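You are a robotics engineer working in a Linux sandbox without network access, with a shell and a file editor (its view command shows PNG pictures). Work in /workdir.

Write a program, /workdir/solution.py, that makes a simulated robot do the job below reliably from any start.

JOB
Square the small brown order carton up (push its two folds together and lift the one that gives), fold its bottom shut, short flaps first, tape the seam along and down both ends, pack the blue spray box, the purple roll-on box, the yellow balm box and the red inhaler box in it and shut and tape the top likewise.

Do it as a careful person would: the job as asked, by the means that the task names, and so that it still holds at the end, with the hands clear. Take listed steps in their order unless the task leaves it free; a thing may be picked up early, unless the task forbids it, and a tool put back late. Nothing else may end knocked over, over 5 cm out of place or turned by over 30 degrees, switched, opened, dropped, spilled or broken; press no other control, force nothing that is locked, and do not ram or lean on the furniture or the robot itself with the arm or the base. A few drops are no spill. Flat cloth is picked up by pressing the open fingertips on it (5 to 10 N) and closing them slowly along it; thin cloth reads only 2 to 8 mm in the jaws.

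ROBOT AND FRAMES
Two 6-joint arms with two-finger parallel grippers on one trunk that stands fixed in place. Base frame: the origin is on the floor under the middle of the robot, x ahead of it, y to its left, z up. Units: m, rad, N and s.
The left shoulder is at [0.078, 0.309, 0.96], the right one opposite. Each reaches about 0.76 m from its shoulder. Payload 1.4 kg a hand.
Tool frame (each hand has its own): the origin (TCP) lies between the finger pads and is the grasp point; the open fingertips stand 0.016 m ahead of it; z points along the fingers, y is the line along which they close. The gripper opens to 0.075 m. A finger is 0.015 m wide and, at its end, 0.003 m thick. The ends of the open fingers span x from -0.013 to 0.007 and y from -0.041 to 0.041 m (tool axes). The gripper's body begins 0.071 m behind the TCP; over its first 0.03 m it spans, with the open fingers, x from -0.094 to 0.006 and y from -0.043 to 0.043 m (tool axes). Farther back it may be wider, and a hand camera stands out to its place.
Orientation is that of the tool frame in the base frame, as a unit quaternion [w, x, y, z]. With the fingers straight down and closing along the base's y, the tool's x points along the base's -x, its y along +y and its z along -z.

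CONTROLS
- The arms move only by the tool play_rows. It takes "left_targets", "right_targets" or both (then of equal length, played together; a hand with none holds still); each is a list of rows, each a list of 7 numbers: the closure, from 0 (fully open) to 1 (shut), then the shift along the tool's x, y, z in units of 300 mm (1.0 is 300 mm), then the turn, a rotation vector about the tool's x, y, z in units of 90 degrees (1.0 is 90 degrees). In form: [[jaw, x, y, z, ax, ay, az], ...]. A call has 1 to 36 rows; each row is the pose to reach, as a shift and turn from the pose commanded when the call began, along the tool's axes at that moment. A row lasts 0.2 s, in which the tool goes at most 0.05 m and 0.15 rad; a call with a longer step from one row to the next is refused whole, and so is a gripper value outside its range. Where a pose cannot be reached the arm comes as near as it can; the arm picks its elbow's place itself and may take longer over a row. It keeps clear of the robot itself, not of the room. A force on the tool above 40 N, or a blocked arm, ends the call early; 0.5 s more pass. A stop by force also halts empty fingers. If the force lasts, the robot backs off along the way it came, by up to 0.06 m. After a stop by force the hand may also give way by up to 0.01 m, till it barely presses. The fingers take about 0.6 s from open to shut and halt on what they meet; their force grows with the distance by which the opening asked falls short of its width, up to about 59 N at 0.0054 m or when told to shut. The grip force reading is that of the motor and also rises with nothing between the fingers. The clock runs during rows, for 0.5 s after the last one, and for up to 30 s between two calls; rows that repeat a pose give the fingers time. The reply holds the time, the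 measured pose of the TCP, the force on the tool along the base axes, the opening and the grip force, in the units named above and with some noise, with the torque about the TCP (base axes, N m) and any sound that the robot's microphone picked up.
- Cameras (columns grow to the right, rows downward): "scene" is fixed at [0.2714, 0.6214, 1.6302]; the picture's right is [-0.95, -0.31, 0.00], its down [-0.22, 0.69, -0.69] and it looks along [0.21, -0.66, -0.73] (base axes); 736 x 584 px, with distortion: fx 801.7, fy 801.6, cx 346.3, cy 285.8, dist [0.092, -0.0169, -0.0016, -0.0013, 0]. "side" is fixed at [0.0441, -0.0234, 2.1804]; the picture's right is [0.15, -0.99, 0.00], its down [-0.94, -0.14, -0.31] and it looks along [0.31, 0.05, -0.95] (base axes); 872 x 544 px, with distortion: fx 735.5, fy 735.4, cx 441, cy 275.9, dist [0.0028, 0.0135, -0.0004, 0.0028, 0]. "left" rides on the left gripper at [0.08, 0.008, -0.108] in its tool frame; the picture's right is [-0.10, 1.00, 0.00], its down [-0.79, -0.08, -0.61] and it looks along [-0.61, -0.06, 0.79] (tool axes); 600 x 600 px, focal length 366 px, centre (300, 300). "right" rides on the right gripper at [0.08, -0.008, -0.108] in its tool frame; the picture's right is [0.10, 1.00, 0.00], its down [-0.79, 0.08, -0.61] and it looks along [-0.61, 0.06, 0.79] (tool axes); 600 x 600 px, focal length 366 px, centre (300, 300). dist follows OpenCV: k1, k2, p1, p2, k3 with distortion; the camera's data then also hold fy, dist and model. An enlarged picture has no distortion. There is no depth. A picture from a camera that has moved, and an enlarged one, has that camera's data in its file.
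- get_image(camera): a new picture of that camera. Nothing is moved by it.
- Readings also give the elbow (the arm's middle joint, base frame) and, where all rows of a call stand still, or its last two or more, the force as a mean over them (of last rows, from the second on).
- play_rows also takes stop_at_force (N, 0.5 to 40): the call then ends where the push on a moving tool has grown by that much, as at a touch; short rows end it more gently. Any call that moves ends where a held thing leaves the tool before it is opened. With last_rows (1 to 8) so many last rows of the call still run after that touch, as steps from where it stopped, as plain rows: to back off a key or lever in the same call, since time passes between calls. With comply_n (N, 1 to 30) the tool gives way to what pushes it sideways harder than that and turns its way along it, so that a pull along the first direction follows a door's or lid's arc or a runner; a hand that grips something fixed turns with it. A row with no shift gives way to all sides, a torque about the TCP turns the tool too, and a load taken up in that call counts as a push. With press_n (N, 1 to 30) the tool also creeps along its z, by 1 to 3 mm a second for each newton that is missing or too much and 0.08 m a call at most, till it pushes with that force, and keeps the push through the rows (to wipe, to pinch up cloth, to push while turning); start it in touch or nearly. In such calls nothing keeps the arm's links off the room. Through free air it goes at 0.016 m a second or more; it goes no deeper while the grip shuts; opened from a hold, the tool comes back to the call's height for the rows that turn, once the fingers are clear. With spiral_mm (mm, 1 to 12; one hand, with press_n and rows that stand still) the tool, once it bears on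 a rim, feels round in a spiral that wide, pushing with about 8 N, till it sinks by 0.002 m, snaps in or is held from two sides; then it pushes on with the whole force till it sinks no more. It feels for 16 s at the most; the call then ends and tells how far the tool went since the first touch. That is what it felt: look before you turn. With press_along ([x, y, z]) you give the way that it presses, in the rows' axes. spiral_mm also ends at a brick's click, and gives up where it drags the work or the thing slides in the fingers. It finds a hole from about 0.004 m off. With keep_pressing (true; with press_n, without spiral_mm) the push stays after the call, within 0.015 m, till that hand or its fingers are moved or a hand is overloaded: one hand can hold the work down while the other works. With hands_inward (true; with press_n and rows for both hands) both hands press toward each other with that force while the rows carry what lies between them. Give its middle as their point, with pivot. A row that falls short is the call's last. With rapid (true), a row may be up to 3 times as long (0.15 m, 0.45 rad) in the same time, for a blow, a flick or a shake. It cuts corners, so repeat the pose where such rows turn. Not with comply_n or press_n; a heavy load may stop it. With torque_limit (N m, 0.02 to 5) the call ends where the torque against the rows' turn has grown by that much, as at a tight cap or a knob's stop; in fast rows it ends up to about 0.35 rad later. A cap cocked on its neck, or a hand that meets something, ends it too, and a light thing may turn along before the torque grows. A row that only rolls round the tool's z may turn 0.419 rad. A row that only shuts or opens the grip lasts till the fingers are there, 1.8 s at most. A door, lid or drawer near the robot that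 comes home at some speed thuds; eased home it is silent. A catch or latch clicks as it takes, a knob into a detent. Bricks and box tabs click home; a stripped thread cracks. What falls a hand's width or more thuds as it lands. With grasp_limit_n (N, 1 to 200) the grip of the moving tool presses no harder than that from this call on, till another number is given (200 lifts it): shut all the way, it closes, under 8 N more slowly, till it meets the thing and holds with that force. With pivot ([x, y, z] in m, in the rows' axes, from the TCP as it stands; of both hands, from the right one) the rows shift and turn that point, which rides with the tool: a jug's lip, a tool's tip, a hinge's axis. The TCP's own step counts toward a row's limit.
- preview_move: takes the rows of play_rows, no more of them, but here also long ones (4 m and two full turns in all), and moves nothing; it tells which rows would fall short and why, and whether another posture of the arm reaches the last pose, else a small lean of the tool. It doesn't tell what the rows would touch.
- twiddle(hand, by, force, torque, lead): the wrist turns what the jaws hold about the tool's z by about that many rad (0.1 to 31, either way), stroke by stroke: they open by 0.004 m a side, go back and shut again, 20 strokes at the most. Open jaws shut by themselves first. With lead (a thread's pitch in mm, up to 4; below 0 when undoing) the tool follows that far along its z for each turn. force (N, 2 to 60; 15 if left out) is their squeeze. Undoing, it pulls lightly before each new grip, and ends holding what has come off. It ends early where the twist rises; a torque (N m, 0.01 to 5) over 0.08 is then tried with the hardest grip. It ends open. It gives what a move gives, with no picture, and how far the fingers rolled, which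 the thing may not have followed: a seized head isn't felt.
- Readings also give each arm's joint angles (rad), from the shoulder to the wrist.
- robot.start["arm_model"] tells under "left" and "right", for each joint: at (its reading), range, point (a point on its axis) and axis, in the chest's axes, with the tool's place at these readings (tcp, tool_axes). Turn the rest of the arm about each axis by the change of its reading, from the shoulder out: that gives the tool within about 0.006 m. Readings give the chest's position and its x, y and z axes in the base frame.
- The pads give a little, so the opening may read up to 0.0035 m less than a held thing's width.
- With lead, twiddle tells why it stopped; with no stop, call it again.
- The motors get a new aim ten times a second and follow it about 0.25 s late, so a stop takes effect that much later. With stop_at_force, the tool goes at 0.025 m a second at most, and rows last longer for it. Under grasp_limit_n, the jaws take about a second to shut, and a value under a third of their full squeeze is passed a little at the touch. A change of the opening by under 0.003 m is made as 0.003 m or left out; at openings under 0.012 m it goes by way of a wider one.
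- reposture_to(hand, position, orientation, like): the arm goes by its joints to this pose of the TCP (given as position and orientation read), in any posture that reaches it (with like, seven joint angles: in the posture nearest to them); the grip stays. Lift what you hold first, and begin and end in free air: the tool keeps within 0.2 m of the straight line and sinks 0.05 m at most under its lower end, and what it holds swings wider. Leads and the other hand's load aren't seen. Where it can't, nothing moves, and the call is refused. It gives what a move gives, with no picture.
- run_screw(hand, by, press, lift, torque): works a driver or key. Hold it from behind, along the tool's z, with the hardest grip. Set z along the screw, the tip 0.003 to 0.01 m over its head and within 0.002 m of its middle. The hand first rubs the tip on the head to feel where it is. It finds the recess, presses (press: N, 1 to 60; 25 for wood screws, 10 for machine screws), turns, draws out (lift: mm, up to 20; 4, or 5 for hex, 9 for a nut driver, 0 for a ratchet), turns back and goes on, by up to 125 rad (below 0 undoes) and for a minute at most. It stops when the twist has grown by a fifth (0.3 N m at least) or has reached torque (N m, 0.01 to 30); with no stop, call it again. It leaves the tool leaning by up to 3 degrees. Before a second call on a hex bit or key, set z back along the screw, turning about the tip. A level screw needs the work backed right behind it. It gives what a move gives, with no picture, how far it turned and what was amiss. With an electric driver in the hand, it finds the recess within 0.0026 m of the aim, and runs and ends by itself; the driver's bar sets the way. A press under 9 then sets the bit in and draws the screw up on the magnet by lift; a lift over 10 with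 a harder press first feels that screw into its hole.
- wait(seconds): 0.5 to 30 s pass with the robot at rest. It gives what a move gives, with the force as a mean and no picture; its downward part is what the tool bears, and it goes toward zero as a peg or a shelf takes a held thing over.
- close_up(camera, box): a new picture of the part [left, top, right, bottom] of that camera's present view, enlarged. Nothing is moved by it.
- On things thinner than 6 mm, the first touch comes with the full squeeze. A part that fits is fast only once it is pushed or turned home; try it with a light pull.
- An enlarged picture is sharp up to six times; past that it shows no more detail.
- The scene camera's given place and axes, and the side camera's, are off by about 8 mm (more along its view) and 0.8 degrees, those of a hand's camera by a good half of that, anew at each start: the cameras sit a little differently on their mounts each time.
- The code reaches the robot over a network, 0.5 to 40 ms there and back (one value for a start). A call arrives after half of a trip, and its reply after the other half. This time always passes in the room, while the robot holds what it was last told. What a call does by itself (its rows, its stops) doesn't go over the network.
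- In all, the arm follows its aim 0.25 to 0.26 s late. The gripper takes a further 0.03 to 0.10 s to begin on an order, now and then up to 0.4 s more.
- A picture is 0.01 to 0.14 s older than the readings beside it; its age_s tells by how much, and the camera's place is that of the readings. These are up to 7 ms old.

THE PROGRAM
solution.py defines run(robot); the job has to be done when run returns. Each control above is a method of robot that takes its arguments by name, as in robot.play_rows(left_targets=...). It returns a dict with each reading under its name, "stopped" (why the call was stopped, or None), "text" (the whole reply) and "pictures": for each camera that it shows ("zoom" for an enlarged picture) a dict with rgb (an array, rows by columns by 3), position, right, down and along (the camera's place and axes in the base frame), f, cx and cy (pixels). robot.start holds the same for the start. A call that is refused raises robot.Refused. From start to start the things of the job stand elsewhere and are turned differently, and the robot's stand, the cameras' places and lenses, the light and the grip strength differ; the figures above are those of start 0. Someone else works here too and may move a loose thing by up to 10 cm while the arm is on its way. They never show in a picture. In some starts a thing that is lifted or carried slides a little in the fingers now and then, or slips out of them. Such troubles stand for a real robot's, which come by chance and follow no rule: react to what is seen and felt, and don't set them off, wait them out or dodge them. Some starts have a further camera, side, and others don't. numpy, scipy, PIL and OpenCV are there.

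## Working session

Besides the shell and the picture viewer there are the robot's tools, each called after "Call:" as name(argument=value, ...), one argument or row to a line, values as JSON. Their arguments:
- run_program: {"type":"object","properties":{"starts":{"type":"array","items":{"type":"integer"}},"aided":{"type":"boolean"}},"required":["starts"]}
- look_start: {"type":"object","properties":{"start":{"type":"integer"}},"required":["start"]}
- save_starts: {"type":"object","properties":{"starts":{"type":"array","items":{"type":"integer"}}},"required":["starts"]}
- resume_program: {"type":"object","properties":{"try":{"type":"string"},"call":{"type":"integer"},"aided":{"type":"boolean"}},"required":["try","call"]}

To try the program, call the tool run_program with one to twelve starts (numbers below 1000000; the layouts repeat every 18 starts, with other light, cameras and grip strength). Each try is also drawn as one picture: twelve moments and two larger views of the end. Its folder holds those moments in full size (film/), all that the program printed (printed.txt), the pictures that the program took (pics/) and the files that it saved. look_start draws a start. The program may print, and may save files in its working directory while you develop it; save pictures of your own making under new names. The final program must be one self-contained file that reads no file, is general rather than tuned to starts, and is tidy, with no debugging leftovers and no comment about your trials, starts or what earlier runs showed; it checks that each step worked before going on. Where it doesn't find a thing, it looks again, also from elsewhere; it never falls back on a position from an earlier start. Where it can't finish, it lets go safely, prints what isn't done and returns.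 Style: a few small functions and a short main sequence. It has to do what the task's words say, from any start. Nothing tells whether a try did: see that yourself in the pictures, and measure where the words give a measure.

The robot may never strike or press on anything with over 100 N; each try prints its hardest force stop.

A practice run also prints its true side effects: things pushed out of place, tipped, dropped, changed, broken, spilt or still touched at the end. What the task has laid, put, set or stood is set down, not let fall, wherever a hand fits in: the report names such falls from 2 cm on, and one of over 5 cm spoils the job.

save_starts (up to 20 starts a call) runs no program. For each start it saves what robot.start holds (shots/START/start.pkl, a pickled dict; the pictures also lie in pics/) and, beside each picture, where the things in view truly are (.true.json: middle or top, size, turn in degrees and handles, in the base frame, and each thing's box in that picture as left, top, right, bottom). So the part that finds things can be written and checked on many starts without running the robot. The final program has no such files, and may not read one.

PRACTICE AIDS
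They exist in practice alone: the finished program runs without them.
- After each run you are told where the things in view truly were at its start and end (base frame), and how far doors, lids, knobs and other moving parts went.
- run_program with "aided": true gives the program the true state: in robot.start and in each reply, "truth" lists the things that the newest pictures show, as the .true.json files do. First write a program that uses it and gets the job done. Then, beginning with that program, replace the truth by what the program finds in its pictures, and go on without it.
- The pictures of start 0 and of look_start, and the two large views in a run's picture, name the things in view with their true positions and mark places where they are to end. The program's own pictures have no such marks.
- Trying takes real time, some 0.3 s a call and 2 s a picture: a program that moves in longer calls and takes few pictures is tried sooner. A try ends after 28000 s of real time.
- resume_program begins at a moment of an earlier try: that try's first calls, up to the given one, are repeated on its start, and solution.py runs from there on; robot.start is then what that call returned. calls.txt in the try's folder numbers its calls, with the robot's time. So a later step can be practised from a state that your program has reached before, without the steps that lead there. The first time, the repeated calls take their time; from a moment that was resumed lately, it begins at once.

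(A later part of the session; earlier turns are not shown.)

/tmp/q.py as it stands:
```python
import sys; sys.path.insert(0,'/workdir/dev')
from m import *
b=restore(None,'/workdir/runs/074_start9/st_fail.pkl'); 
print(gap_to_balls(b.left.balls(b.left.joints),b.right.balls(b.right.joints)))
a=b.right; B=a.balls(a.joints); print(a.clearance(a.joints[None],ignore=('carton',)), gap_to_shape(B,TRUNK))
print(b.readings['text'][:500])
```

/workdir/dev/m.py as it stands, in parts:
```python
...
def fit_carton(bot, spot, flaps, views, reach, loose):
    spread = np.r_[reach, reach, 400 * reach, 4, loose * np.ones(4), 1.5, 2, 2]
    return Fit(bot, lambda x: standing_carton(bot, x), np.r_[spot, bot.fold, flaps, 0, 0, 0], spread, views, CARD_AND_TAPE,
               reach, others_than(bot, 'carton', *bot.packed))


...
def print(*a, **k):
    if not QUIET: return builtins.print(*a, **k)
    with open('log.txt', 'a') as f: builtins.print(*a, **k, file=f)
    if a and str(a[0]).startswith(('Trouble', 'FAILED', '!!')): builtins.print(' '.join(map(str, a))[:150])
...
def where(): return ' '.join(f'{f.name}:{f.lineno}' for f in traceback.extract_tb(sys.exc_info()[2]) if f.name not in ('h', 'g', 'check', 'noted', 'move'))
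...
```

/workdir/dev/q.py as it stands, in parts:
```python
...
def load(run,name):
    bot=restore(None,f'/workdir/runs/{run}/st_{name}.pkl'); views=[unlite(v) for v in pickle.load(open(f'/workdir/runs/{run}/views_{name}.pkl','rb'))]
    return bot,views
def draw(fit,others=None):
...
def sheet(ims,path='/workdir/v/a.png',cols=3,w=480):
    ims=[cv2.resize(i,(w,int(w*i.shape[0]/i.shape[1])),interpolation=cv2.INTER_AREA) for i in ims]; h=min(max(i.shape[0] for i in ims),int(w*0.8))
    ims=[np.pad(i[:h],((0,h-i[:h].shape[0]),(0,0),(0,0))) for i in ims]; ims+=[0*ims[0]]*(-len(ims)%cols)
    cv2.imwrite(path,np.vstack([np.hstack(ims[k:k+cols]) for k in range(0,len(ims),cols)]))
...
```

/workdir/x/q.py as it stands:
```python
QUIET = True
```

```bash
cd /workdir && cat src/p3_vision.py && sed -n 1,30p src/p2_arm.py
```

```text
# ---------------------------------------------------------------------------- seeing

# hue, half width of hue, least and most saturation, least brightness
COLOURS = {'brown': (32, 11, 0.24, 0.68, 0.12), 'orange': (31, 10, 0.53, 2, 0.2),
           'green': (140, 45, 0.13, 0.5, 0.1), 'white': (0, 200, -1, 0.17, 0.55),
           'blue': (217, 18, 0.3, 2, 0.15), 'purple': (272, 22, 0.25, 2, 0.12),
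           'yellow': (53, 9, 0.42, 2, 0.2), 'red': (3, 13, 0.42, 2, 0.15), 'dark': (0, 200, -1, 0.2, -1)}


def ramp(value, low, high):
    return np.clip((value - low) / (high - low), 0, 1)


class View:
    """A picture, the true place of its camera and the balls of the arms that hide things in it."""

    def __init__(self, picture, camera=None, tint=1):
        axes = np.column_stack([picture['right'], picture['down'], picture['along']])
        self.place = self.stated = pose(picture['position'], Rotation.from_matrix(axes).as_matrix())
        self.focus = np.array([picture['f'], picture.get('fy', picture['f'])])
        self.centre = np.array([picture['cx'], picture['cy']]) - 0.5
        self.distortion = picture.get('dist', np.zeros(5))
        self.rgb = cv2.GaussianBlur((picture['rgb'] / tint).astype(np.float32), (0, 0), 0.7)
        self.camera, self.masks = camera, {}

    def project(self, points, place=None):
        """Pixels of points; those that the camera cannot see land far outside the picture."""
        local = at(inverse(self.place if place is None else place), points)
        x, y = np.moveaxis(local[..., :2] / np.maximum(local[..., 2:], 1e-3), -1, 0)
        r = x * x + y * y
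        k1, k2, p1, p2, k3 = self.distortion
        gain = np.where(r < 1.5, 1 + r * (k1 + r * (k2 + r * k3)), 10)
        return np.stack([x * gain + 2 * p1 * x * y + p2 * (r + 2 * x * x),
                         y * gain + 2 * p2 * x * y + p1 * (r + 2 * y * y)], -1) * self.focus + self.centre

    def shows(self, points, border=5):
        pixels, (rows, columns) = self.project(points), self.rgb.shape[:2]
        last_row = 0.72 * rows if self.camera in CAMERAS[:2] else rows
        inside = ((pixels > border) & (pixels < np.array([columns, last_row]) - border)).all(-1)
        local = at(inverse(self.place), points)
        distance = np.linalg.norm(local, axis=-1, keepdims=True)
        centres, radii = self.blockers[:, :3], self.blockers[:, 3]
        along = local / distance @ centres.T
        hidden = ((centres ** 2).sum(1) - along ** 2 < radii ** 2) & (along > 0.05) & (along < distance)
        return inside & (local[..., 2] > 0.03) & ~hidden.any(-1)

    def mask(self, *colours):
        """How much each pixel has one of the colours, from 0 to 1."""
        if colours not in self.masks:
            hue, saturation, value = cv2.split(cv2.cvtColor(self.rgb / 255, cv2.COLOR_RGB2HSV))
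            self.masks[colours] = np.max([
                ramp(np.abs(wrap(hue - middle)), width + 2, width - 2) * ramp(value, dim - 0.03, dim + 0.03)
                * ramp(saturation, low - 0.03, low + 0.03) * ramp(saturation, high + 0.03, high - 0.03)
                * (value < 0.3 if name == 'dark' else 1)
                for name in colours for middle, width, low, high, dim in [COLOURS[name]]], 0).astype(np.float32)
        return self.masks[colours]

    def sample(self, image, pixels):
        grid = pixels.reshape(len(pixels), -1, 2).astype(np.float32)
        found = cv2.remap(image, grid[..., 0], grid[..., 1], cv2.INTER_LINEAR, borderMode=cv2.BORDER_REPLICATE)
        return found.reshape(pixels.shape[:-1] + image.shape[2:])

    def share(self, points, *colours):
        """The mean of a mask over those points that are in view, and how many they are."""
        points = points[self.shows(points)]
        return (self.sample(self.mask(*colours), self.project(points)).mean() if len(points) else 0), len(points)


def edge_points(halves, spacing):
    """Points along the edges of blocks: the block, the place in it and the edge's axis."""
    found = []
    for k, half in enumerate(halves):
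        for axis, signs in itertools.product(range(3), itertools.product((-1, 1), repeat=2)):
            count = int(2 * half[axis] / spacing)
            if count > 1:
                points = np.tile(np.insert(signs, axis, 0) * half, (count, 1))
                points[:, axis] = np.linspace(-1, 1, count) * (half[axis] - spacing * 0.7)
                found.append(np.c_[np.full(count, k), points, np.full(count, axis)])
    found = np.concatenate(found)
    return found[:, 0].astype(int), found[:, 1:4], found[:, 4].astype(int)


def on_blocks(shape, block, local):
    return shape[0][block, :3, 3] + np.einsum('nij,nj->ni', shape[0][block, :3, :3], local)


def first_hit(shape, origin, rays):
    """Where each ray first meets the shape, in lengths of the ray; infinite where it misses."""
    start = within(shape, origin)
    along = within(shape, origin + rays) - start + 1e-12
    a, b = (-shape[1] - start) / along, (shape[1] - start) / along
    near, far = np.minimum(a, b).max(-1), np.maximum(a, b).min(-1)
    return np.where((near < far) & (far > 0), near, np.inf).min(-1)


def outline(shape, view, place, others=None, spacing=0.006):
    """Points on a shape's silhouette: block, place in it, pixel and outward normal in the picture."""
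    block, local, axis = edge_points(shape[1], spacing)
    points, eye = on_blocks(shape, block, local), place[:3, 3]
    keep = view.shows(at(view.place @ inverse(place), points))
    block, local, axis, points = block[keep], local[keep], axis[keep], points[keep]
    rays = points - eye
    normals = np.cross(shape[0][block, :3, axis], rays)
    normals /= np.linalg.norm(normals, axis=1, keepdims=True) + 1e-12
    normals *= np.sign(((points - shape[0][block, :3, 3]) * normals).sum(1, keepdims=True))
    pixel = np.linalg.norm(rays, axis=1, keepdims=True) / view.focus[0]
    keep = np.isinf(first_hit(shape, eye, rays + 0.0002 * normals))
    keep &= np.isinf(first_hit(shape, eye, rays + 3 * pixel * normals))
    if others is not None:
        keep &= first_hit(others, eye, rays) > 1
    outward = normals[keep] @ place[:3, :2]
    outward /= np.linalg.norm(outward, axis=1, keepdims=True) + 1e-12
    return block[keep], local[keep], view.project(points[keep], place), outward


def seek_edges(view, pixels, outward, reach, colours, close):
    """How far out from each pixel the colours end (NaN where they do not), and whether a gripper is there.

    If the pixels are close to the edge already, the place where the table begins counts too.
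    """
    if not len(pixels):
        return np.zeros(0), np.zeros(0, bool)
    span = np.arange(-reach - 4, reach + 4.1, 0.5)
    grid = pixels[:, None] + span[:, None] * outward[:, None]
    inner, rows = np.arange(8, len(span) - 8), np.arange(len(pixels))
    sums = np.cumsum([view.sample(view.mask(*colours), grid), -0.9 * close * view.sample(view.mask('green'), grid)], -1)
    drop = ((2 * sums[..., inner] - sums[..., inner - 7] - sums[..., inner + 7]) / 7).max(0)
    best = (drop * (1 - 0.4 * np.abs(span[inner]) / reach)).argmax(1)
    window = view.sample(view.rgb, grid[rows[:, None], inner[best][:, None] + np.arange(-7, 8)])
    inside, outside = window[:, :3].mean(1), window[:, -3:].mean(1)
    contrast = inside - outside - 0.8 * (inside - outside).mean(1, keepdims=True)
    blend = np.einsum('nkc,nc->nk', window - outside[:, None], contrast)
    blend /= ((inside - outside) * contrast).sum(1, keepdims=True) + 1e-6
    gripper = (outside.max(1) < 75) & (np.ptp(outside, axis=1) < 0.17 * outside.max(1) + 3)
    offset = span[inner[best]] - 3.75 + np.clip(blend, -0.1, 1.1).sum(1) / 2
    return np.where((drop[rows, best] > 0.5) & ~gripper, offset, np.nan), gripper


class Fit:
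    """Fits a model, which gives a shape for its parameters, to silhouettes in views.

    The parameters stay within about spread of guess. The calibration may change too, within its
    doubt and toward pull, and each view by its own noise. Afterwards quality is the share of the
    silhouette that lies on an edge, and support the number of such points.
    """

    def __init__(self, bot, model, guess, spread, views, colours, reach=0.02, others=None, pull=0):
        self.bot, self.model, self.views, self.guess = bot, model, views, np.array(guess, float)
        self.spread, self.shared = np.array(spread), slice(len(guess), len(guess) + len(bot.errors))
        prior = np.zeros(self.shared.stop + 6 * len(views))
        x, prior[self.shared], self.links = prior.copy(), pull, []
        for k, view in enumerate(views):
            view.place = bot.eye(view, bot.errors)
            own = view.noise @ np.eye(6, 6 * len(views), 6 * k)
            self.links.append(block_diag(np.diag(self.spread), np.c_[view.rates @ bot.root, own]))
        for width in [reach * 0.6 ** k for k in range(12) if reach * 0.6 ** k > 0.003] + [0.002, 0.002]:
            self.match(x, width, colours, others)
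            for _ in range(3):
                normal, slope = self.equations(x)
                x = x - np.linalg.solve(normal + np.eye(len(x)), slope + x - prior)
        self.x, self.places = self.unpack(x)
        self.shift, self.covariance = x[self.shared], np.linalg.inv(normal + np.eye(len(x)))
        apart = np.delete(np.delete(normal + np.eye(len(x)), self.shared, 0), self.shared, 1)
        self.doubt = np.sqrt(np.diag(np.linalg.inv(apart)))[:len(guess)] * self.spread
        self.support = sum(self.hits)
        self.quality = self.support / max(sum(self.totals), 1)

    def teach(self):
        self.bot.learn(self.shift, self.covariance[self.shared, self.shared])

    def unpack(self, x):
        return (self.guess + self.spread * x[:len(self.guess)],
                [nudged(view.place, link[-6:] @ x) for view, link in zip(self.views, self.links)])

    def match(self, x, width, colours, others):
        parameters, places = self.unpack(x)
        shape, self.edges, self.totals = self.model(parameters), [], []
        for view, place in zip(self.views, places):
            block, local, pixels, outward = outline(shape, view, place, others)
            distance = np.linalg.norm(place[:3, 3] - shape[0][:, :3, 3].mean(0))
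            reach = int(np.clip(width * view.focus[0] / distance, 3, 70))
            offset, hidden = seek_edges(view, pixels, outward, reach, colours, width < 0.005)
            ok = ~np.isnan(offset)
            self.edges.append((block[ok], local[ok], (pixels + offset[:, None] * outward)[ok], outward[ok] * 2 / reach))
            self.totals.append(int((~hidden).sum()))

    def misses(self, k, shape, place):
        block, local, pixels, outward = self.edges[k]
        return ((self.views[k].project(on_blocks(shape, block, local), place) - pixels) * outward).sum(1)

    def equations(self, x):
        parameters, places = self.unpack(x)
        shape, normal, slope, self.hits = self.model(parameters), 0, 0, []
        shapes = [self.model(parameters + step) for step in 1e-5 * np.eye(len(parameters))]
        for k, (place, link) in enumerate(zip(places, self.links)):
            misses = self.misses(k, shape, place)
            changed = [self.misses(k, other, place) for other in shapes]
            changed += [self.misses(k, shape, nudged(place, step)) for step in 1e-5 * np.eye(6)]
            J = (changed - misses) / 1e-5
            weighted = J / (1 + 4 * misses ** 2)
            normal, slope = normal + link.T @ (weighted @ J.T) @ link, slope + link.T @ (weighted @ misses)
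            self.hits.append(int((np.abs(misses) < 1).sum()))
        return normal, slope


class Map:
    """A grid over the workplace, on which views are laid together."""

    CELL = 0.005

    def __init__(self, middle=(0.42, -0.1), radius=(0.56, 0.85)):
        x, y = (np.arange(m - r, m + r, self.CELL) for m, r in zip(middle, radius))
        self.points = np.stack(np.meshgrid(x, y, [0.0], indexing='ij'), -1)[:, :, 0]

    def colour(self, views, colours, heights):
        """The mean of a mask over all views and heights that see each cell; 0 where none does."""
        total = seen = 0
        for view, height in itertools.product(views, heights):
            points = self.points + (TABLE + height) * Z
            shown = view.shows(points[::2, ::2]).repeat(2, 0).repeat(2, 1)[:len(points), :points.shape[1]]
            total = total + shown * view.sample(view.mask(*colours), view.project(points))
            seen = seen + shown
        return total / (seen + 0.3)

    def cover(self, values, size, heading):
        """The mean of values over a rectangle, for each place of its middle."""
        count = int(np.hypot(*size[:2]) / 2 / self.CELL) + 1
        cells = (np.indices((2 * count + 1,) * 2).transpose(1, 2, 0) - count) * self.CELL
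        beyond = np.abs(cells @ turn(Z, heading)[:2, :2]) - np.array(size[:2]) / 2
        kernel = ramp(beyond.max(-1), self.CELL / 2, -self.CELL / 2)
        return cv2.filter2D(values.astype(np.float32), -1, kernel / kernel.sum(), borderType=cv2.BORDER_CONSTANT)

    def search(self, values, size, headings=range(-90, 90, 6)):
        """The rectangle that covers the highest values: their mean and its x, y and heading."""
        scores = np.array([self.cover(values, size, heading) for heading in headings])
        k, i, j = np.unravel_index(scores.argmax(), scores.shape)
        return scores[k, i, j], np.r_[self.points[i, j, :2], headings[k]]


def locate(views, colours, size, grid=None, headings=range(-90, 90, 6)):
    """Roughly where a block of this colour and size stands on the table."""
    grid = grid or Map()
    heights = size[2] * (np.array([0.2, 0.5, 0.9]) if size[2] > 0.02 else np.ones(1))
    values = grid.colour(views, colours, heights) - grid.colour(views, ('green',), heights)
    return grid.search(values, size, headings)


# ---------------------------------------------------------------------------- the arms

JOINT_LOW = np.array([-2.583, -1.536, 0.035, -1.536, 0.035, -2.059])
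JOINT_HIGH = np.array([3.019, 2.059, 3.054, 1.536, 3.106, 2.059])
STIFFNESS = np.array([80, 80, 80, 10, 10, 10])
FRICTION = np.array([0.006, 0.020, 0.017, 0.013, 0.013, 0.013])    # angle by which a joint trails
DROOP = np.array([0, 0.002, 0.004, 0, 0, 0])
BACKLASH = np.radians([0.09, 0.09, 0.03, 0.17, 0.22, 0.25])
JOINT_NOISE = np.radians([0.1, 0.12, 0.12, 0.2, 0.2, 0.2])
CAMERAS = ('left', 'right', 'scene', 'side')
# how far off may be each arm's joints, foot and camera mount, and then each fixed camera
ERROR_SPREAD = np.r_[np.tile([8, 14, 8, 35, 20, 45, 8, 3, 4, 12, 12, 1, 5, 5, 5, 7, 7, 7], 2),
                     np.tile([9, 9, 9, 14, 14, 14], 2)] / 1000
UPPER_ARM, FOREARM, WRIST = 0.264, np.array([0.245, 0, 0.06]), 0.0741
FLANGE_TO_TOOL = pose([0.1662, 0, -0.044], turn(Y, 90))
OPEN = 0.075
TIP = 0.016 * Z
TRUNK = blocks((pose([0.04, 0, 0.821]), (0.26, 0.88, 0.082)), (pose([-0.03, 0, 1.3]), (0.08, 0.08, 1)),
               (pose([0.06, 0.3, 0.92]), (0.11, 0.11, 0.11)),
               (pose([0.06, -0.3, 0.92]), (0.11, 0.11, 0.11)))
LINK_BALLS = (chain([0, 0, 0.12, 0.042], [0, 0, UPPER_ARM, 0.042], 4),
              chain([0.03, 0, 0.05, 0.04], [0.23, 0, 0.06, 0.034], 7),
              np.array([[0, 0, 0, 0.04], [0.05, 0, 0.03, 0.04], [0.074, 0, 0.07, 0.038]]),
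              chain([-0.015, 0, 0, 0.038], [0.015, 0, 0, 0.038], 2))


def hand_balls(opening):
    balls = [chain([-0.044, 0, -0.11, 0.035], [-0.044, 0, -0.14, 0.035], 2),
             chain([0, 0, -0.112, 0.015], [0.06, 0, -0.112, 0.013], 4), [[0.082, 0, -0.112, 0.02]]]
    for side in (-1, 1):
```

```bash
cd /workdir && cat dev/q.py; cat runs/136_start29/log.txt | cut -c1-200 | sed -n 12,60p; sed -n 1,24p runs/136_start20/calls.txt | cut -c1-160; ls runs/136_start20 runs/136_start20/pics | head -50
```

```text
import sys,pickle; sys.path.insert(0,'/workdir/dev')
from m import *
import m
def load(run,name):
    bot=restore(None,f'/workdir/runs/{run}/st_{name}.pkl'); views=[unlite(v) for v in pickle.load(open(f'/workdir/runs/{run}/views_{name}.pkl','rb'))]
    return bot,views
def draw(fit,others=None):
    ims=[]
    shape=fit.model(fit.x)
    for k,(v,place) in enumerate(zip(fit.views,fit.places)):
        im=v.rgb[...,::-1].clip(0,255).astype(np.uint8).copy()
        for p in outline(shape,v,place,others)[2]: cv2.circle(im,(int(round(p[0])),int(round(p[1]))),2,(0,0,255),-1)
        b,l,px,o=fit.edges[k]; ok=np.abs(fit.misses(k,shape,place))<1
        for p in v.project(on_blocks(shape,b,l),place)[ok]: cv2.circle(im,(int(round(p[0])),int(round(p[1]))),2,(0,255,0),-1)
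        ims.append(im)
    return ims
def sheet(ims,path='/workdir/v/a.png',cols=3,w=480):
    ims=[cv2.resize(i,(w,int(w*i.shape[0]/i.shape[1])),interpolation=cv2.INTER_AREA) for i in ims]; h=min(max(i.shape[0] for i in ims),int(w*0.8))
    ims=[np.pad(i[:h],((0,h-i[:h].shape[0]),(0,0),(0,0))) for i in ims]; ims+=[0*ims[0]]*(-len(ims)%cols)
    cv2.imwrite(path,np.vstack([np.hstack(ims[k:k+cols]) for k in range(0,len(ims),cols)]))
m.QUIET=False; import builtins; print=builtins.print
import glob,json,os
def picture(bot,run,call):
    """the view that a run took at this call"""
    calls=[int(l.split()[0]) for l in open(f'/workdir/runs/{run}/calls.txt') if 'get_image' in l or 'close_up' in l]
    files=sorted(glob.glob(f'/workdir/runs/{run}/pics/*.png'),key=lambda p:int(os.path.basename(p).split('_')[0]))[-len(calls):]
    f=files[calls.index(call)]; d=json.load(open(f[:-3]+'json')); d['rgb']=cv2.imread(f)[...,::-1]; cam=f.split('_')[-1][:-4]
    if cam=='zoom': cam=min(bot.fixed,key=lambda n:np.linalg.norm(bot.fixed[n].stated[:3,3]-d['position']))
    else:
        a=getattr(bot,cam); own=Arm.__new__(Arm); vars(own).update(vars(a)); own.foot=np.eye(4)
        q=own.solve(View(d).stated@inverse(a.lens))[0]; bot.readings[cam+'_joint angles']=np.insert(q,2,0); a.lead=0*a.lead
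    return m._view(bot,d,cam)
  139 carry_box right red [ 0.643 -0.432  0.613]  17s
  162 tumble yellow [ 0.373 -0.015 91.556]  16s
  185 carry_box right yellow [ 0.642 -0.361  0.061]  19s
  208 tumble blue [  0.331   0.122 -79.345]  16s
  228 carry_box right blue [  0.639  -0.289 180.17 ]  16s
  251 tumble purple [  0.459   0.072 259.049]  14s
  274 carry_box right purple [  0.666  -0.501 180.641]  17s
  blue[-8 -2 0]   purple[137 -559 17] WRONG-FLAT  yellow[-7 -3 0]   red[-7 -3 -0]   leaflet[-5 -5 -0]   gun[-5 -4 1] 
== 4 stand the boxes aside: call 274 t=459 real 145 cpu 7
  321 lying: fold 22.0 (true 2.0) err [ 25. 140. -12.] at [   0.388   -0.206 -101.441]
  347 lying: fold 92.8 (true 2.0) err [ 25. 143. -12.] at [   0.402   -0.131 -101.231]
== 5 square the carton: call 347 t=608 real 68 cpu 3
  351 lying: fold 93.1 (true 2.0) err [ 24. 144. -12.] at [   0.402   -0.13  -101.152]
  366 carton [  0.411  -0.164 130.925] fold 88 [-1. -0.  1. -1.] err [ 33. 189.  40.]  0  q 0.89 [149, 142]
== 6 stand it up: call 366 t=639 real 15 cpu 2
  371 carton [  0.411  -0.164 130.703] fold 88 [-1.  0.  1. -0.] err [ 33. 189.  40.]  0  q 0.86 [48, 98, 203]
!! call 391 shut_and_tape:2390 fold_flaps:2160 press_far_flap:2111 roll_long_flap:2080 approach:1893 track_carton:1884
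Trouble: the carton is not as it should be
  410 found carton [  0.379  -0.097 119.097]  fold 88 [-1.  7.  0. 20.] T [0.377, -0.278, 0.742] yaw -89.0 tilt 0 
  411 gun at [ 0.492 -0.623 10.956] err [-7. -2.  1.] (0.59, 67, 0.9, 1.7, 0.3) (0.61, 70, 0.9, 1.7, 0.3)
  419 carton [  0.379  -0.099 118.782] fold 87 [-2. -0. -0. 21.] err [  1. 254.  28.]  0  q 0.88 [103, 196]
  434 carton [  0.417  -0.168 131.575] fold 87 [-2.  2.  0. 20.] err [ 39. 185.  41.]  0  q 0.94 [163, 163]
  439 carton [  0.417  -0.167 131.59 ] fold 87 [-1.  2. -1. 20.] err [ 39. 186.  41.]  0  q 0.94 [101, 131, 152]
  451 carton [  0.422  -0.171 131.852] fold 92 [-2.  2. -0. 20.] err [ 44. 182.  41.]  0  q 0.96 [115, 123, 172]
  456 carton [  0.422  -0.173 131.819] fold 92 [-2.  2. -0. 20.] err [ 44. 180.  41.]  0  q 0.76 [29, 60, 214]
!! call 476 shut_and_tape:2390 fold_flaps:2160 press_far_flap:2111 roll_long_flap:2080 approach:1893 track_carton:1884
Trouble: the carton is not as it should be
  495 found carton [  0.386  -0.107 118.371]  fold 91 [-2. 45. -0. 18.] T [0.377, -0.278, 0.742] yaw -89.0 tilt 0 
  496 gun at [ 0.492 -0.623 11.065] err [-7. -2.  1.] (0.59, 67, 0.9, 1.7, 0.3) (0.61, 70, 0.9, 1.7, 0.3)
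  511 carton [  0.386  -0.108 118.117] fold 90 [-2. 47. -0. 18.] err [  8. 245.  27.]  0  q 0.92 [100, 185]
  526 carton [  0.411  -0.166 131.088] fold 87 [-1. 50.  0. 18.] err [ 33. 187.  40.]  0  q 0.94 [117, 166]
  531 carton [  0.411  -0.166 131.189] fold 87 [-1. 55. -1. 18.] err [ 33. 187.  40.]  0  q 0.95 [106, 153, 156]
  542 carton [  0.414  -0.171 130.943] fold 92 [-1. 55. -1. 18.] err [ 36. 182.  40.]  0  q 0.98 [105, 141, 179]
  547 carton [  0.413  -0.172 130.699] fold 92 [-1. 57. -1. 18.] err [ 35. 181.  40.]  0  q 0.88 [119, 68, 191]
!! call 566 shut_and_tape:2390 fold_flaps:2160 press_far_flap:2111 roll_long_flap:2080 approach:1893 track_carton:1884
Trouble: the carton is not as it should be
FAILED at call 566 run:2694 Trouble('gave up')
== state fail call 566 t=952
1 3.4 s play_rows
2 7.0 s play_rows
3 7.0 s get_image
4 7.4 s close_up
5 9.2 s play_rows
6 9.2 s get_image
7 11.1 s play_rows
8 11.1 s get_image
9 18.3 s play_rows
10 18.3 s get_image
11 20.8 s play_rows
12 20.8 s get_image
13 23.3 s play_rows
14 23.3 s get_image
15 30.7 s play_rows
16 31.8 s play_rows
17 31.8 s get_image
18 34.5 s play_rows
19 34.5 s get_image
20 37.5 s play_rows
21 37.5 s get_image
22 38.9 s play_rows
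23 39.6 s play_rows
24 40.3 s play_rows
runs/136_start20:
calls.txt
film
film.png
log.txt
pics
printed.txt
solution.py
st_c21.pkl
st_c51.pkl
st_c79.pkl
st_fail.pkl
views_c21.pkl
views_c51.pkl
views_c79.pkl
views_fail.pkl

runs/136_start20/pics:
000_left.json
000_left.png
000_right.json
000_right.png
000_scene.json
000_scene.png
000_side.json
000_side.png
004_scene.json
004_scene.png
005_zoom.json
005_zoom.png
007_left.json
007_left.png
009_left.json
009_left.png
012_left.json
012_left.png
014_left.json
014_left.png
017_left.json
017_left.png
021_left.json
021_left.png
023_left.json
023_left.png
026_left.json
026_left.png
040_scene.json
040_scene.png
041_zoom.json
041_zoom.png
```

View /workdir/runs/136_start29/film.png

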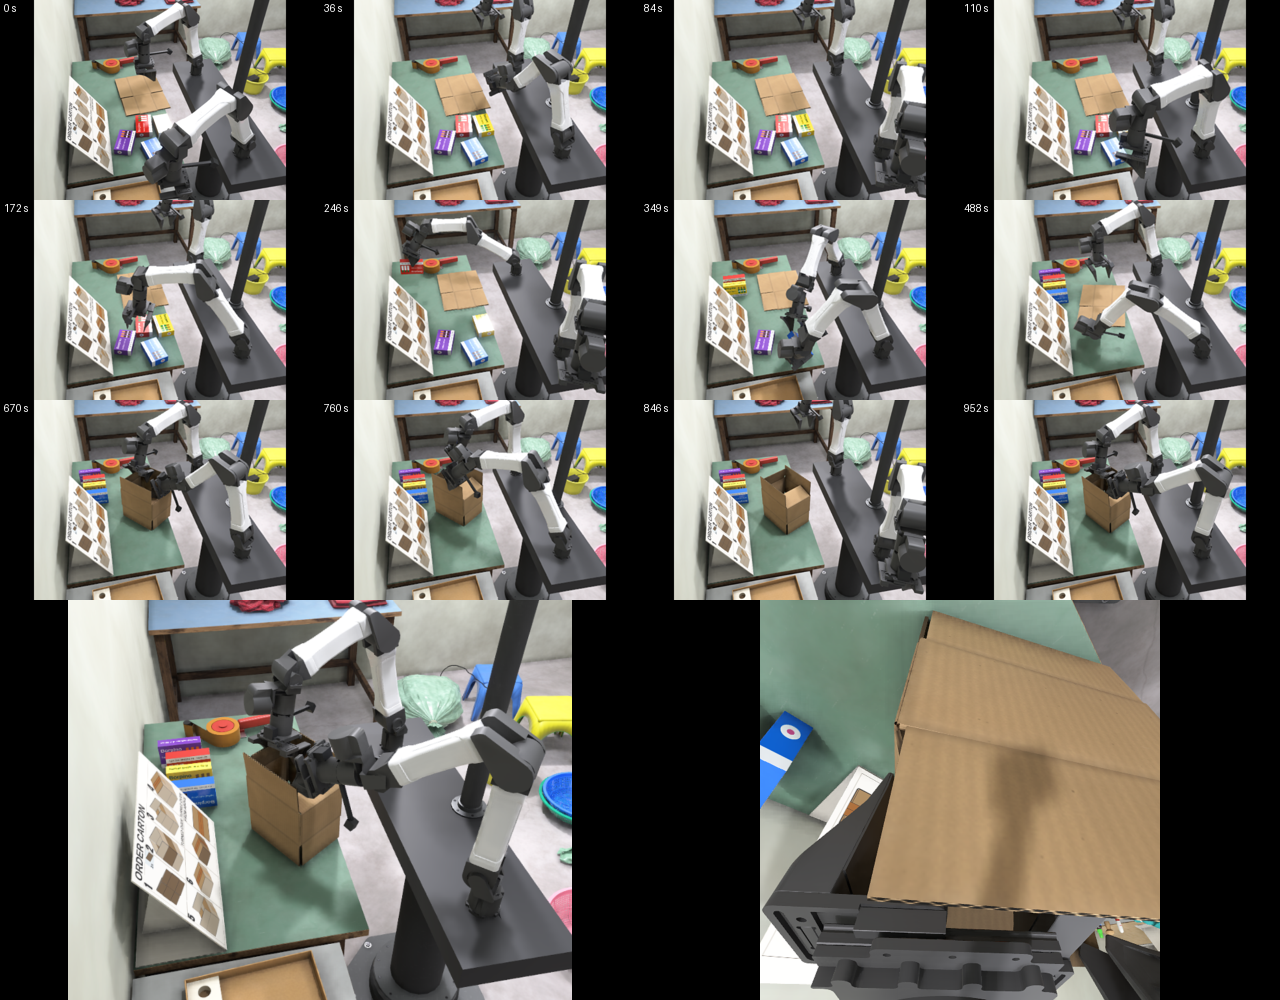

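```bash
cd /workdir && sed -n 1,253p src/p7_close.py
```

```text
# ---------------------------------------------------------------------------- the standing carton
# Its frame has x along the seam, toward the left hand, and y toward the right shoulder.

FAR, LEFT_END, NEAR, RIGHT_END = range(4)
TOP = (LONG_WALL + CARD) / 2
LEGS = LONG_WALL / 2 + FLAP
CREASE = 0.2    # the torque that bends a flap


def stand_height(bot):
    return TOP if bot.upright else LEGS


def standing_pose(bot, spot=None):
    return on_table(bot.places['carton'] if spot is None else spot, stand_height(bot))


def standing_carton(bot, x):
    """The shape for a spot, the angle between the walls, those of the upper flaps, and maybe how it and its legs lean."""
    K, (lean, far, near) = standing_pose(bot, x[:3]), x[8:] if len(x) > 8 and not bot.upright else (0, 0, 0)
    return carton_shape(turned(K, K[:3, 0], lean, at(K, TOP * Z)), x[3], x[4:8], np.array([far, 0, near, 0]) + 90 * bot.upright)


def put_standing_carton(bot, spot=None, flaps=None):
    bot.places['carton'], bot.lying = bot.places['carton'] if spot is None else spot, False
    bot.flaps = bot.flaps if flaps is None else np.array(flaps, float)
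    bot.obstacles['carton'] = standing_carton(bot, np.r_[bot.places['carton'], bot.fold, bot.flaps])


def fit_carton(bot, spot, flaps, views, reach, loose):
    spread = np.r_[reach, reach, 400 * reach, 4, loose * np.ones(4), 1.5, 2, 2]
    return Fit(bot, lambda x: standing_carton(bot, x), np.r_[spot, bot.fold, flaps, 0, 0, 0], spread, views, CARD_AND_TAPE,
               reach, others_than(bot, 'carton', *bot.packed))


def accept_carton(bot, fit):
    if fit.quality > 0.55 and fit.support > 80 and (fit.doubt[:3] < [0.002, 0.002, 1]).all():
        bot.fold = fit.x[3]
        put_standing_carton(bot, fit.x[:3], fit.x[4:8])
        fit.teach()
        return True


def standing_fits(bot, views):
    """Fits of the standing carton, begun with the ways in which folded flaps spring back."""
    spot, size = bot.places['carton'], (LONG, WIDE, stand_height(bot) + TOP + 0.03)
    found = locate(views, CARD_AND_TAPE, size, Map(spot[:2], (0.25, 0.25)), np.arange(38, 218, 6))[1]
    for start in [found] + [spot] * (not bot.lying):
        for flaps in ((0, 0, 0, 0), (0, 45, 0, 45), (45, 87, 0, 87), (55, 87, 55, 87), (90, 90, 90, 90)):
            yield fit_carton(bot, start, flaps, views, 0.03, 15)


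def find_carton(bot):
    """Looks for the carton afresh: it may have been moved, have sprung open or lie on its side."""
    for slopes in ((35, 60), (50, 85), (25, 50)):
        views = carton_views(bot, slopes)
        fits = [(fit, accept_lying_carton) for fit in lying_fits(bot, views)] if not bot.packed else []
        fits += [(fit, accept_carton) for fit in standing_fits(bot, views)] if bot.fold > 70 else []
        fit, accept = max(fits, key=lambda found: found[0].support * found[0].quality)
        if accept(bot, fit):
            return
    raise Trouble('the carton is not clearly seen')


def track_carton(bot, *arms, loose=10):
    """Looks at the standing carton; loose tells how far its folded flaps may be from where they should."""
    views, folded = [bot.look(arm) for arm in arms] + bot.look_fixed(at(standing_pose(bot), 0.03 * Z), 0.25), bot.flaps > 10
    fit = fit_carton(bot, bot.places['carton'], bot.flaps * folded, views, 0.015, np.where(folded, loose, 2.5))
    check(accept_carton(bot, fit), 'the carton is not as it should be')


def approach(bot, stations):
    """Brings hands to poses in the carton's frame, with given openings, and looks at it from there."""
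    for _ in range(3):
        start = bot.places['carton']
        for arm, (T, opening) in sorted(stations.items(), key=lambda station: -station[0].side):
            arm.travel(standing_pose(bot) @ T, opening)
        track_carton(bot, *stations)
        if near_spot(bot.places['carton'], start, 0.012, 5):
            return standing_pose(bot)
    raise Trouble('the carton keeps moving')


def flap_frame(bot, k, angle):
    """At the middle of an upper flap's hinge: x along it, y toward its free edge, z outward."""
    return carton_shape(np.eye(4), bot.fold, [angle] * 4)[0][3 * k + 1] @ pose(-FLAP / 2 * Y)


def pinch(bot, k, x, r, pitch, angle=0):
    """A hand's hold on a long flap that is folded by angle."""
    unfolded = flap_frame(bot, k, 0)
    return flap_frame(bot, k, angle) @ inverse(unfolded) @ pose(unfolded[:3, 3] * [0, 1, 1] + [x, 0, r], facing(180, pitch))


def holds_card(arm):
    return 0.001 < arm.reading('opening') < 0.008


def work_spot(bot, aside=0):
    """The one place where both hands can do all their work on the carton, or one to the left of it."""
    return free_spot_near(bot, [0.415 - 0.4 * aside, aside - 0.17, 131], 0.1, 0.017, (LONG + 0.01, WIDE + 0.01), (0.27, 0.05))


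def flap_hold(bot, K, carried, tilts):
    """The best way to pinch the far flap of the carton at K and to take it through the poses carried.

    The tool may begin tilted about the hinge's direction; the carton then follows that tilt first.
    """
    choices = list(itertools.product((0.01, 0.04, -0.02), (52, 65, 40, 30), tilts))
    options = []
    for x, pitch, tilt in choices:
        hold = pinch(bot, FAR, x, FLAP - min(0.071 * way(pitch)[1] - 0.018, 0.038), pitch, bot.flaps[FAR])
        inside = turned(K @ hold, K[:3, 0], tilt, at(K @ hold, 0 * Z))
        tilted = turned(K, K[:3, 0], tilt, at(K, [0, WIDE / 2 + CARD, -stand_height(bot)]))
        options.append([backed(inside, 0.075), inside] + [T @ hold for T in [tilted] + carried] + [backed(carried[-1] @ hold, 0.075)])
    costs = [0.05 * abs(x - 0.01) + 5e-5 * abs(pitch - 52) + 2e-4 * tilt for x, pitch, tilt in choices]
    return bot.left.choose(options, costs, ignore=('carton',), opening=0.04)


def carry_by_flap(bot, path):
    left, (outside, inside, tilted, *carried, away) = bot.left, path
    left.travel(outside, 0.04)
    left.settle()
    left.move(inside, step=0.01)
    left.move(tilted, step=0.012, opening=0)
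    left.set_jaws(0, grasp_limit_n=40)
    check(holds_card(left), 'the flap was not gripped')
    left.move(*carried[:-1], step=0.012, angle=4)
    left.settle(rounds=2)
    left.move(carried[-1], step=0.003)
    held = holds_card(left)
    left.set_jaws(0.04)
    left.move(away, step=0.012)
    check(held, 'the carton slipped out of the fingers')


def stand_up(bot):
    """Stands the lying carton on its far end: at first on its top flaps, later on its taped bottom."""
    if not bot.lying:
        return
    goal = pack_spot(bot) if bot.upright else work_spot(bot)

    def plan():
        start = bot.places['carton'] + [0, 0, 180]
        spots = np.linspace(start, np.r_[goal[:2], start[2] + wrap(goal[2] - start[2])], 3)
        rolled = [on_table(spot, stand_height(bot) * way(roll)[1] + (WIDE / 2 + CARD) * way(roll)[0] + lift) @ pose(0, turn(X, roll - 90))
                  for spot, roll, lift in zip(spots[[0, 0, 1, 2, 2, 2]], (0, 40, 70, 90, 90, 90), (0, 0.035, 0.03, 0.03, 0.012, 0))]
        return flap_hold(bot, rolled[0], rolled[1:], (4, 8, 12, 18, 26))

    start = bot.places['carton']
    hover(bot.left, plan()[0], 0.04, 0.03)
    track_lying_carton(bot, bot.left)
    check(near_spot(bot.places['carton'], start, 0.012, 5), 'the carton has moved')
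    carry_by_flap(bot, plan())
    put_standing_carton(bot, goal)
    track_carton(bot, bot.left)


def drag_carton(bot, goal):
    """Brings the standing carton to a spot by its far flap."""
    def plan():
        spots = stroke(bot.places['carton'], goal)[0]
        return flap_hold(bot, standing_pose(bot), [standing_pose(bot, spots[1])] * 2, (0,))

    for tolerance in ((0.012, 3.5), (0.017, 4.5), (0.02, 6)):
        if near_spot(bot.places['carton'], goal, *tolerance):
            return
        rest(bot.right)
        approach(bot, {bot.left: (inverse(standing_pose(bot)) @ plan()[0], 0.04)})
        carry_by_flap(bot, plan())
        put_standing_carton(bot, goal)
        track_carton(bot, bot.left)
    check(near_spot(bot.places['carton'], goal, 0.02, 6), 'the carton does not follow the hand')


def shove_carton(bot, goal):
    """Both hands slide the carton by its ends, if need be and if they can; folded flaps are no handle."""
    shape = carton_shape(np.eye(4), bot.fold, bot.flaps, [90 * bot.upright] * 4)
    frames = [standing_pose(bot, spot) for spot in np.linspace(*stroke(bot.places['carton'], goal)[0], 3)]
    clamp = Clamp(bot, 'carton', shape, (LONG / 2 + CARD, 0.056, 0.027), frames, (0, 0, 0), 0.025, OPEN)
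    if clamp.score > 0 and not near_spot(bot.places['carton'], goal, 0.022, 5):
        clamp.hover()
        clamp.play(3.9, 0)
        put_standing_carton(bot, goal)
        track_carton(bot, *bot.arms, loose=4)


def true_up(bot):
    """Shears the standing carton by its long flaps till it is square, or the short flaps would jam."""
    left, right = bot.arms
    for overshoot in (2, 4, 7, 11, None):
        if bot.seams or abs(bot.fold - 90) < 2.5:
            return
        check(overshoot, 'the standing carton does not stay square')
        holds = {left: pinch(bot, FAR, 0.04, 0.06, 45, bot.flaps[FAR]), right: pinch(bot, NEAR, -0.05, 0.06, 62, bot.flaps[NEAR])}
        K = approach(bot, {arm: (backed(T, 0.055), 0.04) for arm, T in holds.items()})
        bot.move({arm: [K @ T] for arm, T in holds.items()}, step=0.01)
        bot.settle(left, right)
        bot.move({left: [], right: []}, opening=0)
        wanted = 90 + (overshoot if bot.fold < 90 else -1)
        right.move_by(K[:3, :3] @ (way(wanted) - way(bot.fold)) * WIDE, step=0.004)
        bot.settle(left, right, ignore=(Z, K[:3, 1]), rounds=2)
        bot.move({left: [], right: []}, opening=0.04)
        bot.move({arm: [backed(arm.goal, 0.055)] for arm in bot.arms}, step=0.012)
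        bot.fold = 90
        track_carton(bot, left, right)


# ---------------------------------------------------------------------------- folding the flaps

def against_flap(bot, k, angle, r, aside, R, tip=TIP):
    """The tool with tip on a flap's outer face, r from the hinge; the push that folds the flap; tip."""
    F = flap_frame(bot, k, angle)
    return tip_at(at(F, [0, r, CARD / 2]) + aside, R, tip), -CREASE / r * F[:3, 2], tip


def push_flaps(bot, K, steps, share=1, **how):
    """Takes hands to poses, with pushes, that are given in the carton's frame K."""
    bot.move({arm: [K @ T] for arm, (T, _, _) in steps.items()}, **how,
             pushes={arm: (share * K[:3, :3] @ force, tip) for arm, (_, force, tip) in steps.items()})


def fold_short_flaps(bot):
    """Folds both short flaps at once, lest the carton slide; the open right fingers then hold both down."""
    left, right = bot.arms

    def by_left(angle):
        r, pitch = (np.interp(angle, (0, 42, 97), values) for values in ((0.064, 0.054, 0.038), (10, 25, 25)))
        return against_flap(bot, LEFT_END, angle, r, 0.022 * Y, facing(180, pitch))

    def by_right(angle):
        r, pitch = (np.interp(angle, (0, 42, 95), values) for values in ((0.066, 0.058, 0.0625), (62, 70, 76)))
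        return against_flap(bot, RIGHT_END, angle, r, 0.034 * Y, facing(-90, pitch), TIP - OPEN / 2 * Y)

    start = np.clip(min(bot.flaps[[LEFT_END, RIGHT_END]]), 0, 30)
    ready = {left: shifted(by_left(start)[0], 0.015 * X), right: shifted(by_right(start)[0], -0.015 * X)}
    K = approach(bot, {left: (shifted(ready[left], [0.03, 0, 0.03]), 0.05), right: (shifted(ready[right], 0.04 * Z), OPEN)})
    bot.move({arm: [K @ T] for arm, T in ready.items()}, step=0.012)
    bot.settle(left, right)
    push_flaps(bot, K, {left: by_left(start), right: by_right(start)}, 0, step=0.005)
    for angle in [angle for angle in (10, 25, 42) if angle > start]:
        push_flaps(bot, K, {left: by_left(angle), right: by_right(angle)}, step=0.005)
    for angle in (70, 97):
        push_flaps(bot, K, {left: by_left(angle)}, step=0.006)
    for angle in (60, 78, 95):
        push_flaps(bot, K, {right: by_right(angle)}, step=0.006)
    left.press(0 * Z, K @ shifted(by_left(97)[0], [0.03, 0, 0.035]), K @ shifted(by_left(97)[0], [0.09, 0, 0.06]), step=0.012)
    right.press(-2 * CREASE / 0.0625 * Z)
    right.settle(rounds=2)
    bot.flaps[[LEFT_END, RIGHT_END]] = 95
    put_standing_carton(bot)
```

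```bash
cd /workdir/dev && cat > t1.py <<'EOF'
from q import *
ims=[]
for run,name in (('136_start29','c391'),('136_start29','c566'),('136_start18','c855'),('136_start18','c938')):
    bot,views=load(run,name); views=views[-2:]
    folded=bot.flaps>10
    fit=fit_carton(bot,bot.places['carton'],bot.flaps*folded,views,0.015,np.where(folded,10,2.5))
    print(run,name,bot.places['carton'],bot.flaps,fit.x.round(3),fit.quality,fit.hits,fit.totals,fit.doubt[:3])
    ims+=draw(fit)
sheet(ims,cols=4,w=400)
EOF
python3 t1.py; sed -n '/== 8/,$p' ../runs/136_start18/log.txt | cut -c1-190
```

```text
136_start29 c391 [  0.411  -0.164 130.703] [-0.818 95.     0.627 95.   ] [  0.416  -0.153 124.548  91.934  -1.108  95.     -0.619  95.186  -0.276   3.121   0.   ] 0.34572490706319703 [42, 51] [111, 158] [0.001 0.001 0.298]
136_start29 c566 [  0.413  -0.172 130.699] [-1.221 95.    -0.711 95.   ] [  0.41   -0.164 122.832  95.102  -1.443  95.     -1.771  94.916   0.275   2.432   0.   ] 0.30268199233716475 [31, 48] [103, 158] [0.001 0.002 0.329]
136_start18 c855 [  0.477  -0.1   132.045] [-1.504 -0.004  0.004  0.148] [  0.467  -0.105 128.839  85.437  -0.605   0.     -2.392   0.396   0.      0.      0.   ] 0.2641509433962264 [27, 29] [105, 107] [0.001 0.001 0.524]
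136_start18 c938 [  0.479  -0.162 132.108] [90.    95.     0.087 95.598] [  0.481  -0.16  134.452  86.187  90.107  95.      0.603  95.673   0.      0.      0.   ] 0.03524229074889868 [3, 5] [80, 147] [0.002 0.002 2.343]
== 8 turn it over: call 648 t=1150 real 45 cpu 9
  671 carry_box right purple [ 0.544 -0.299 -0.094]  17s
  686 carton [  0.477  -0.1   131.938] fold 90 [-1.  1. -0.  0.] err [-6. -5. -0.]  90 bbf90 fbf90 lbf90 lw90 rw90 q 0.57 [130, 78]
== state c700 call 700 t=1238
  722 carry_box right blue [ 0.54  -0.299  0.319]  15s
  737 carton [  0.476  -0.099 132.28 ] fold 90 [-2. -0.  0. -0.] err [-7. -4.  0.]  90 bbf90 fbf90 lw90 rbf90 rw90 q 0.73 [171, 97]
== state c751 call 751 t=1316
  772 carry_box right yellow [ 0.539 -0.3   -0.008]  13s
  787 carton [  0.477  -0.1   131.981] fold 90 [-2.  0.  0. -0.] err [-6. -5. -0.]  90 bbf90 lbf90 lw90 rbf90 rw90 q 0.66 [146, 89]
== state c799 call 799 t=1388
  820 carry_box right red [  0.545  -0.3   180.2  ]  13s
  835 carton [  0.477  -0.1   132.045] fold 90 [-2. -0.  0.  0.] err [-6. -5.  0.]  90 bbf90 lbf90 lw90 rbf90 rw90 q 0.68 [157, 90]
== state c849 call 849 t=1461
== 9 pack the boxes: call 851 t=1463 real 162 cpu 27
!! call 855 shut_and_tape:2390 fold_flaps:2156 drag_carton:1984 approach:1893 track_carton:1884
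Trouble: the carton is not as it should be
  873 found carton [  0.497  -0.092 139.329]  fold 90 [-2.  0.  0. -0.] T [0.553, -0.03, 0.795] yaw -40.0 tilt 90 
  874 gun at [ 0.477 -0.464 41.782] err [-8. -3. -0.] (0.7, 65, 0.8, 1.3, 0.3) (0.7, 66, 0.8, 1.3, 0.3)
  878 carton [  0.497  -0.092 139.517] fold 90 [-2.  1.  0. -1.] err [-6. -4. -0.]  90 bbf90 fbf90 lbf90 lw90 rw90 q 0.97 [117, 77]
  893 carton [  0.476  -0.159 132.33 ] fold 86 [ 3.  0.  1. -1.] err [-10.  -1.  -1.]  90 bbf90 fbf90 ftf3 lbf90 lw90 rw90 q 0.82 [129, 77]
  898 carton [  0.479  -0.162 132.285] fold 90 [ 0. -0.  0. -1.] err [-7. -4. -1.]  90 bbf90 fbf90 lbf90 lw90 rw90 q 0.68 [50, 67, 98]
  916 carton [  0.479  -0.162 132.108] fold 89 [ 1. 95.  0. 96.] err [-7. -4. -1.]  90 bbf90 fbf90 lbf90 ltf95 lw90 rtf95 rw90 q 0.89 [98, 89]
!! call 938 shut_and_tape:2390 fold_flaps:2161 press_near_flap:2137 roll_long_flap:2080 approach:1893 track_carton:1884
Trouble: the carton is not as it should be
  957 found carton [  0.444  -0.189 113.211]  fold 90 [30. 87. -1. 87.] T [0.522, -0.156, 0.795] yaw -66.0 tilt 90 
  961 gun at [ 0.478 -0.462 42.54 ] err [-7. -1.  1.] (0.79, 173, 0.8, 1.2, 0.3) (0.77, 169, 0.8, 1.2, 0.3)
  976 carton [  0.47   -0.174 131.301] fold 90 [28. 87. -1. 87.] err [-7. -4. -1.]  90 ftf29 lbf90 ltf84 lw90 rbf90 rtf85 rw90 q 0.85 [127, 113, 99]
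  979 carton [  0.471  -0.173 131.179] fold 90 [29. 87. -2. 84.] err [-7. -3. -1.]  90 ftf29 lbf90 ltf84 lw90 rbf90 rtf85 rw90 q 0.82 [147, 88]
   NOTE 991 ["left hand out of reach, approached as far as the arm can: row 1 (row 1: the arm can't take that pose from this posture; short by 0.0 m and 0.122 rad)"]
!! call 998 shut_and_tape:2390 fold_flaps:2161 press_near_flap:2137 roll_long_flap:2080 approach:1893 track_carton:1884
Trouble: the carton is not as it should be
FAILED at call 998 run:2694 Trouble('gave up')
== state fail call 998 t=1715
```

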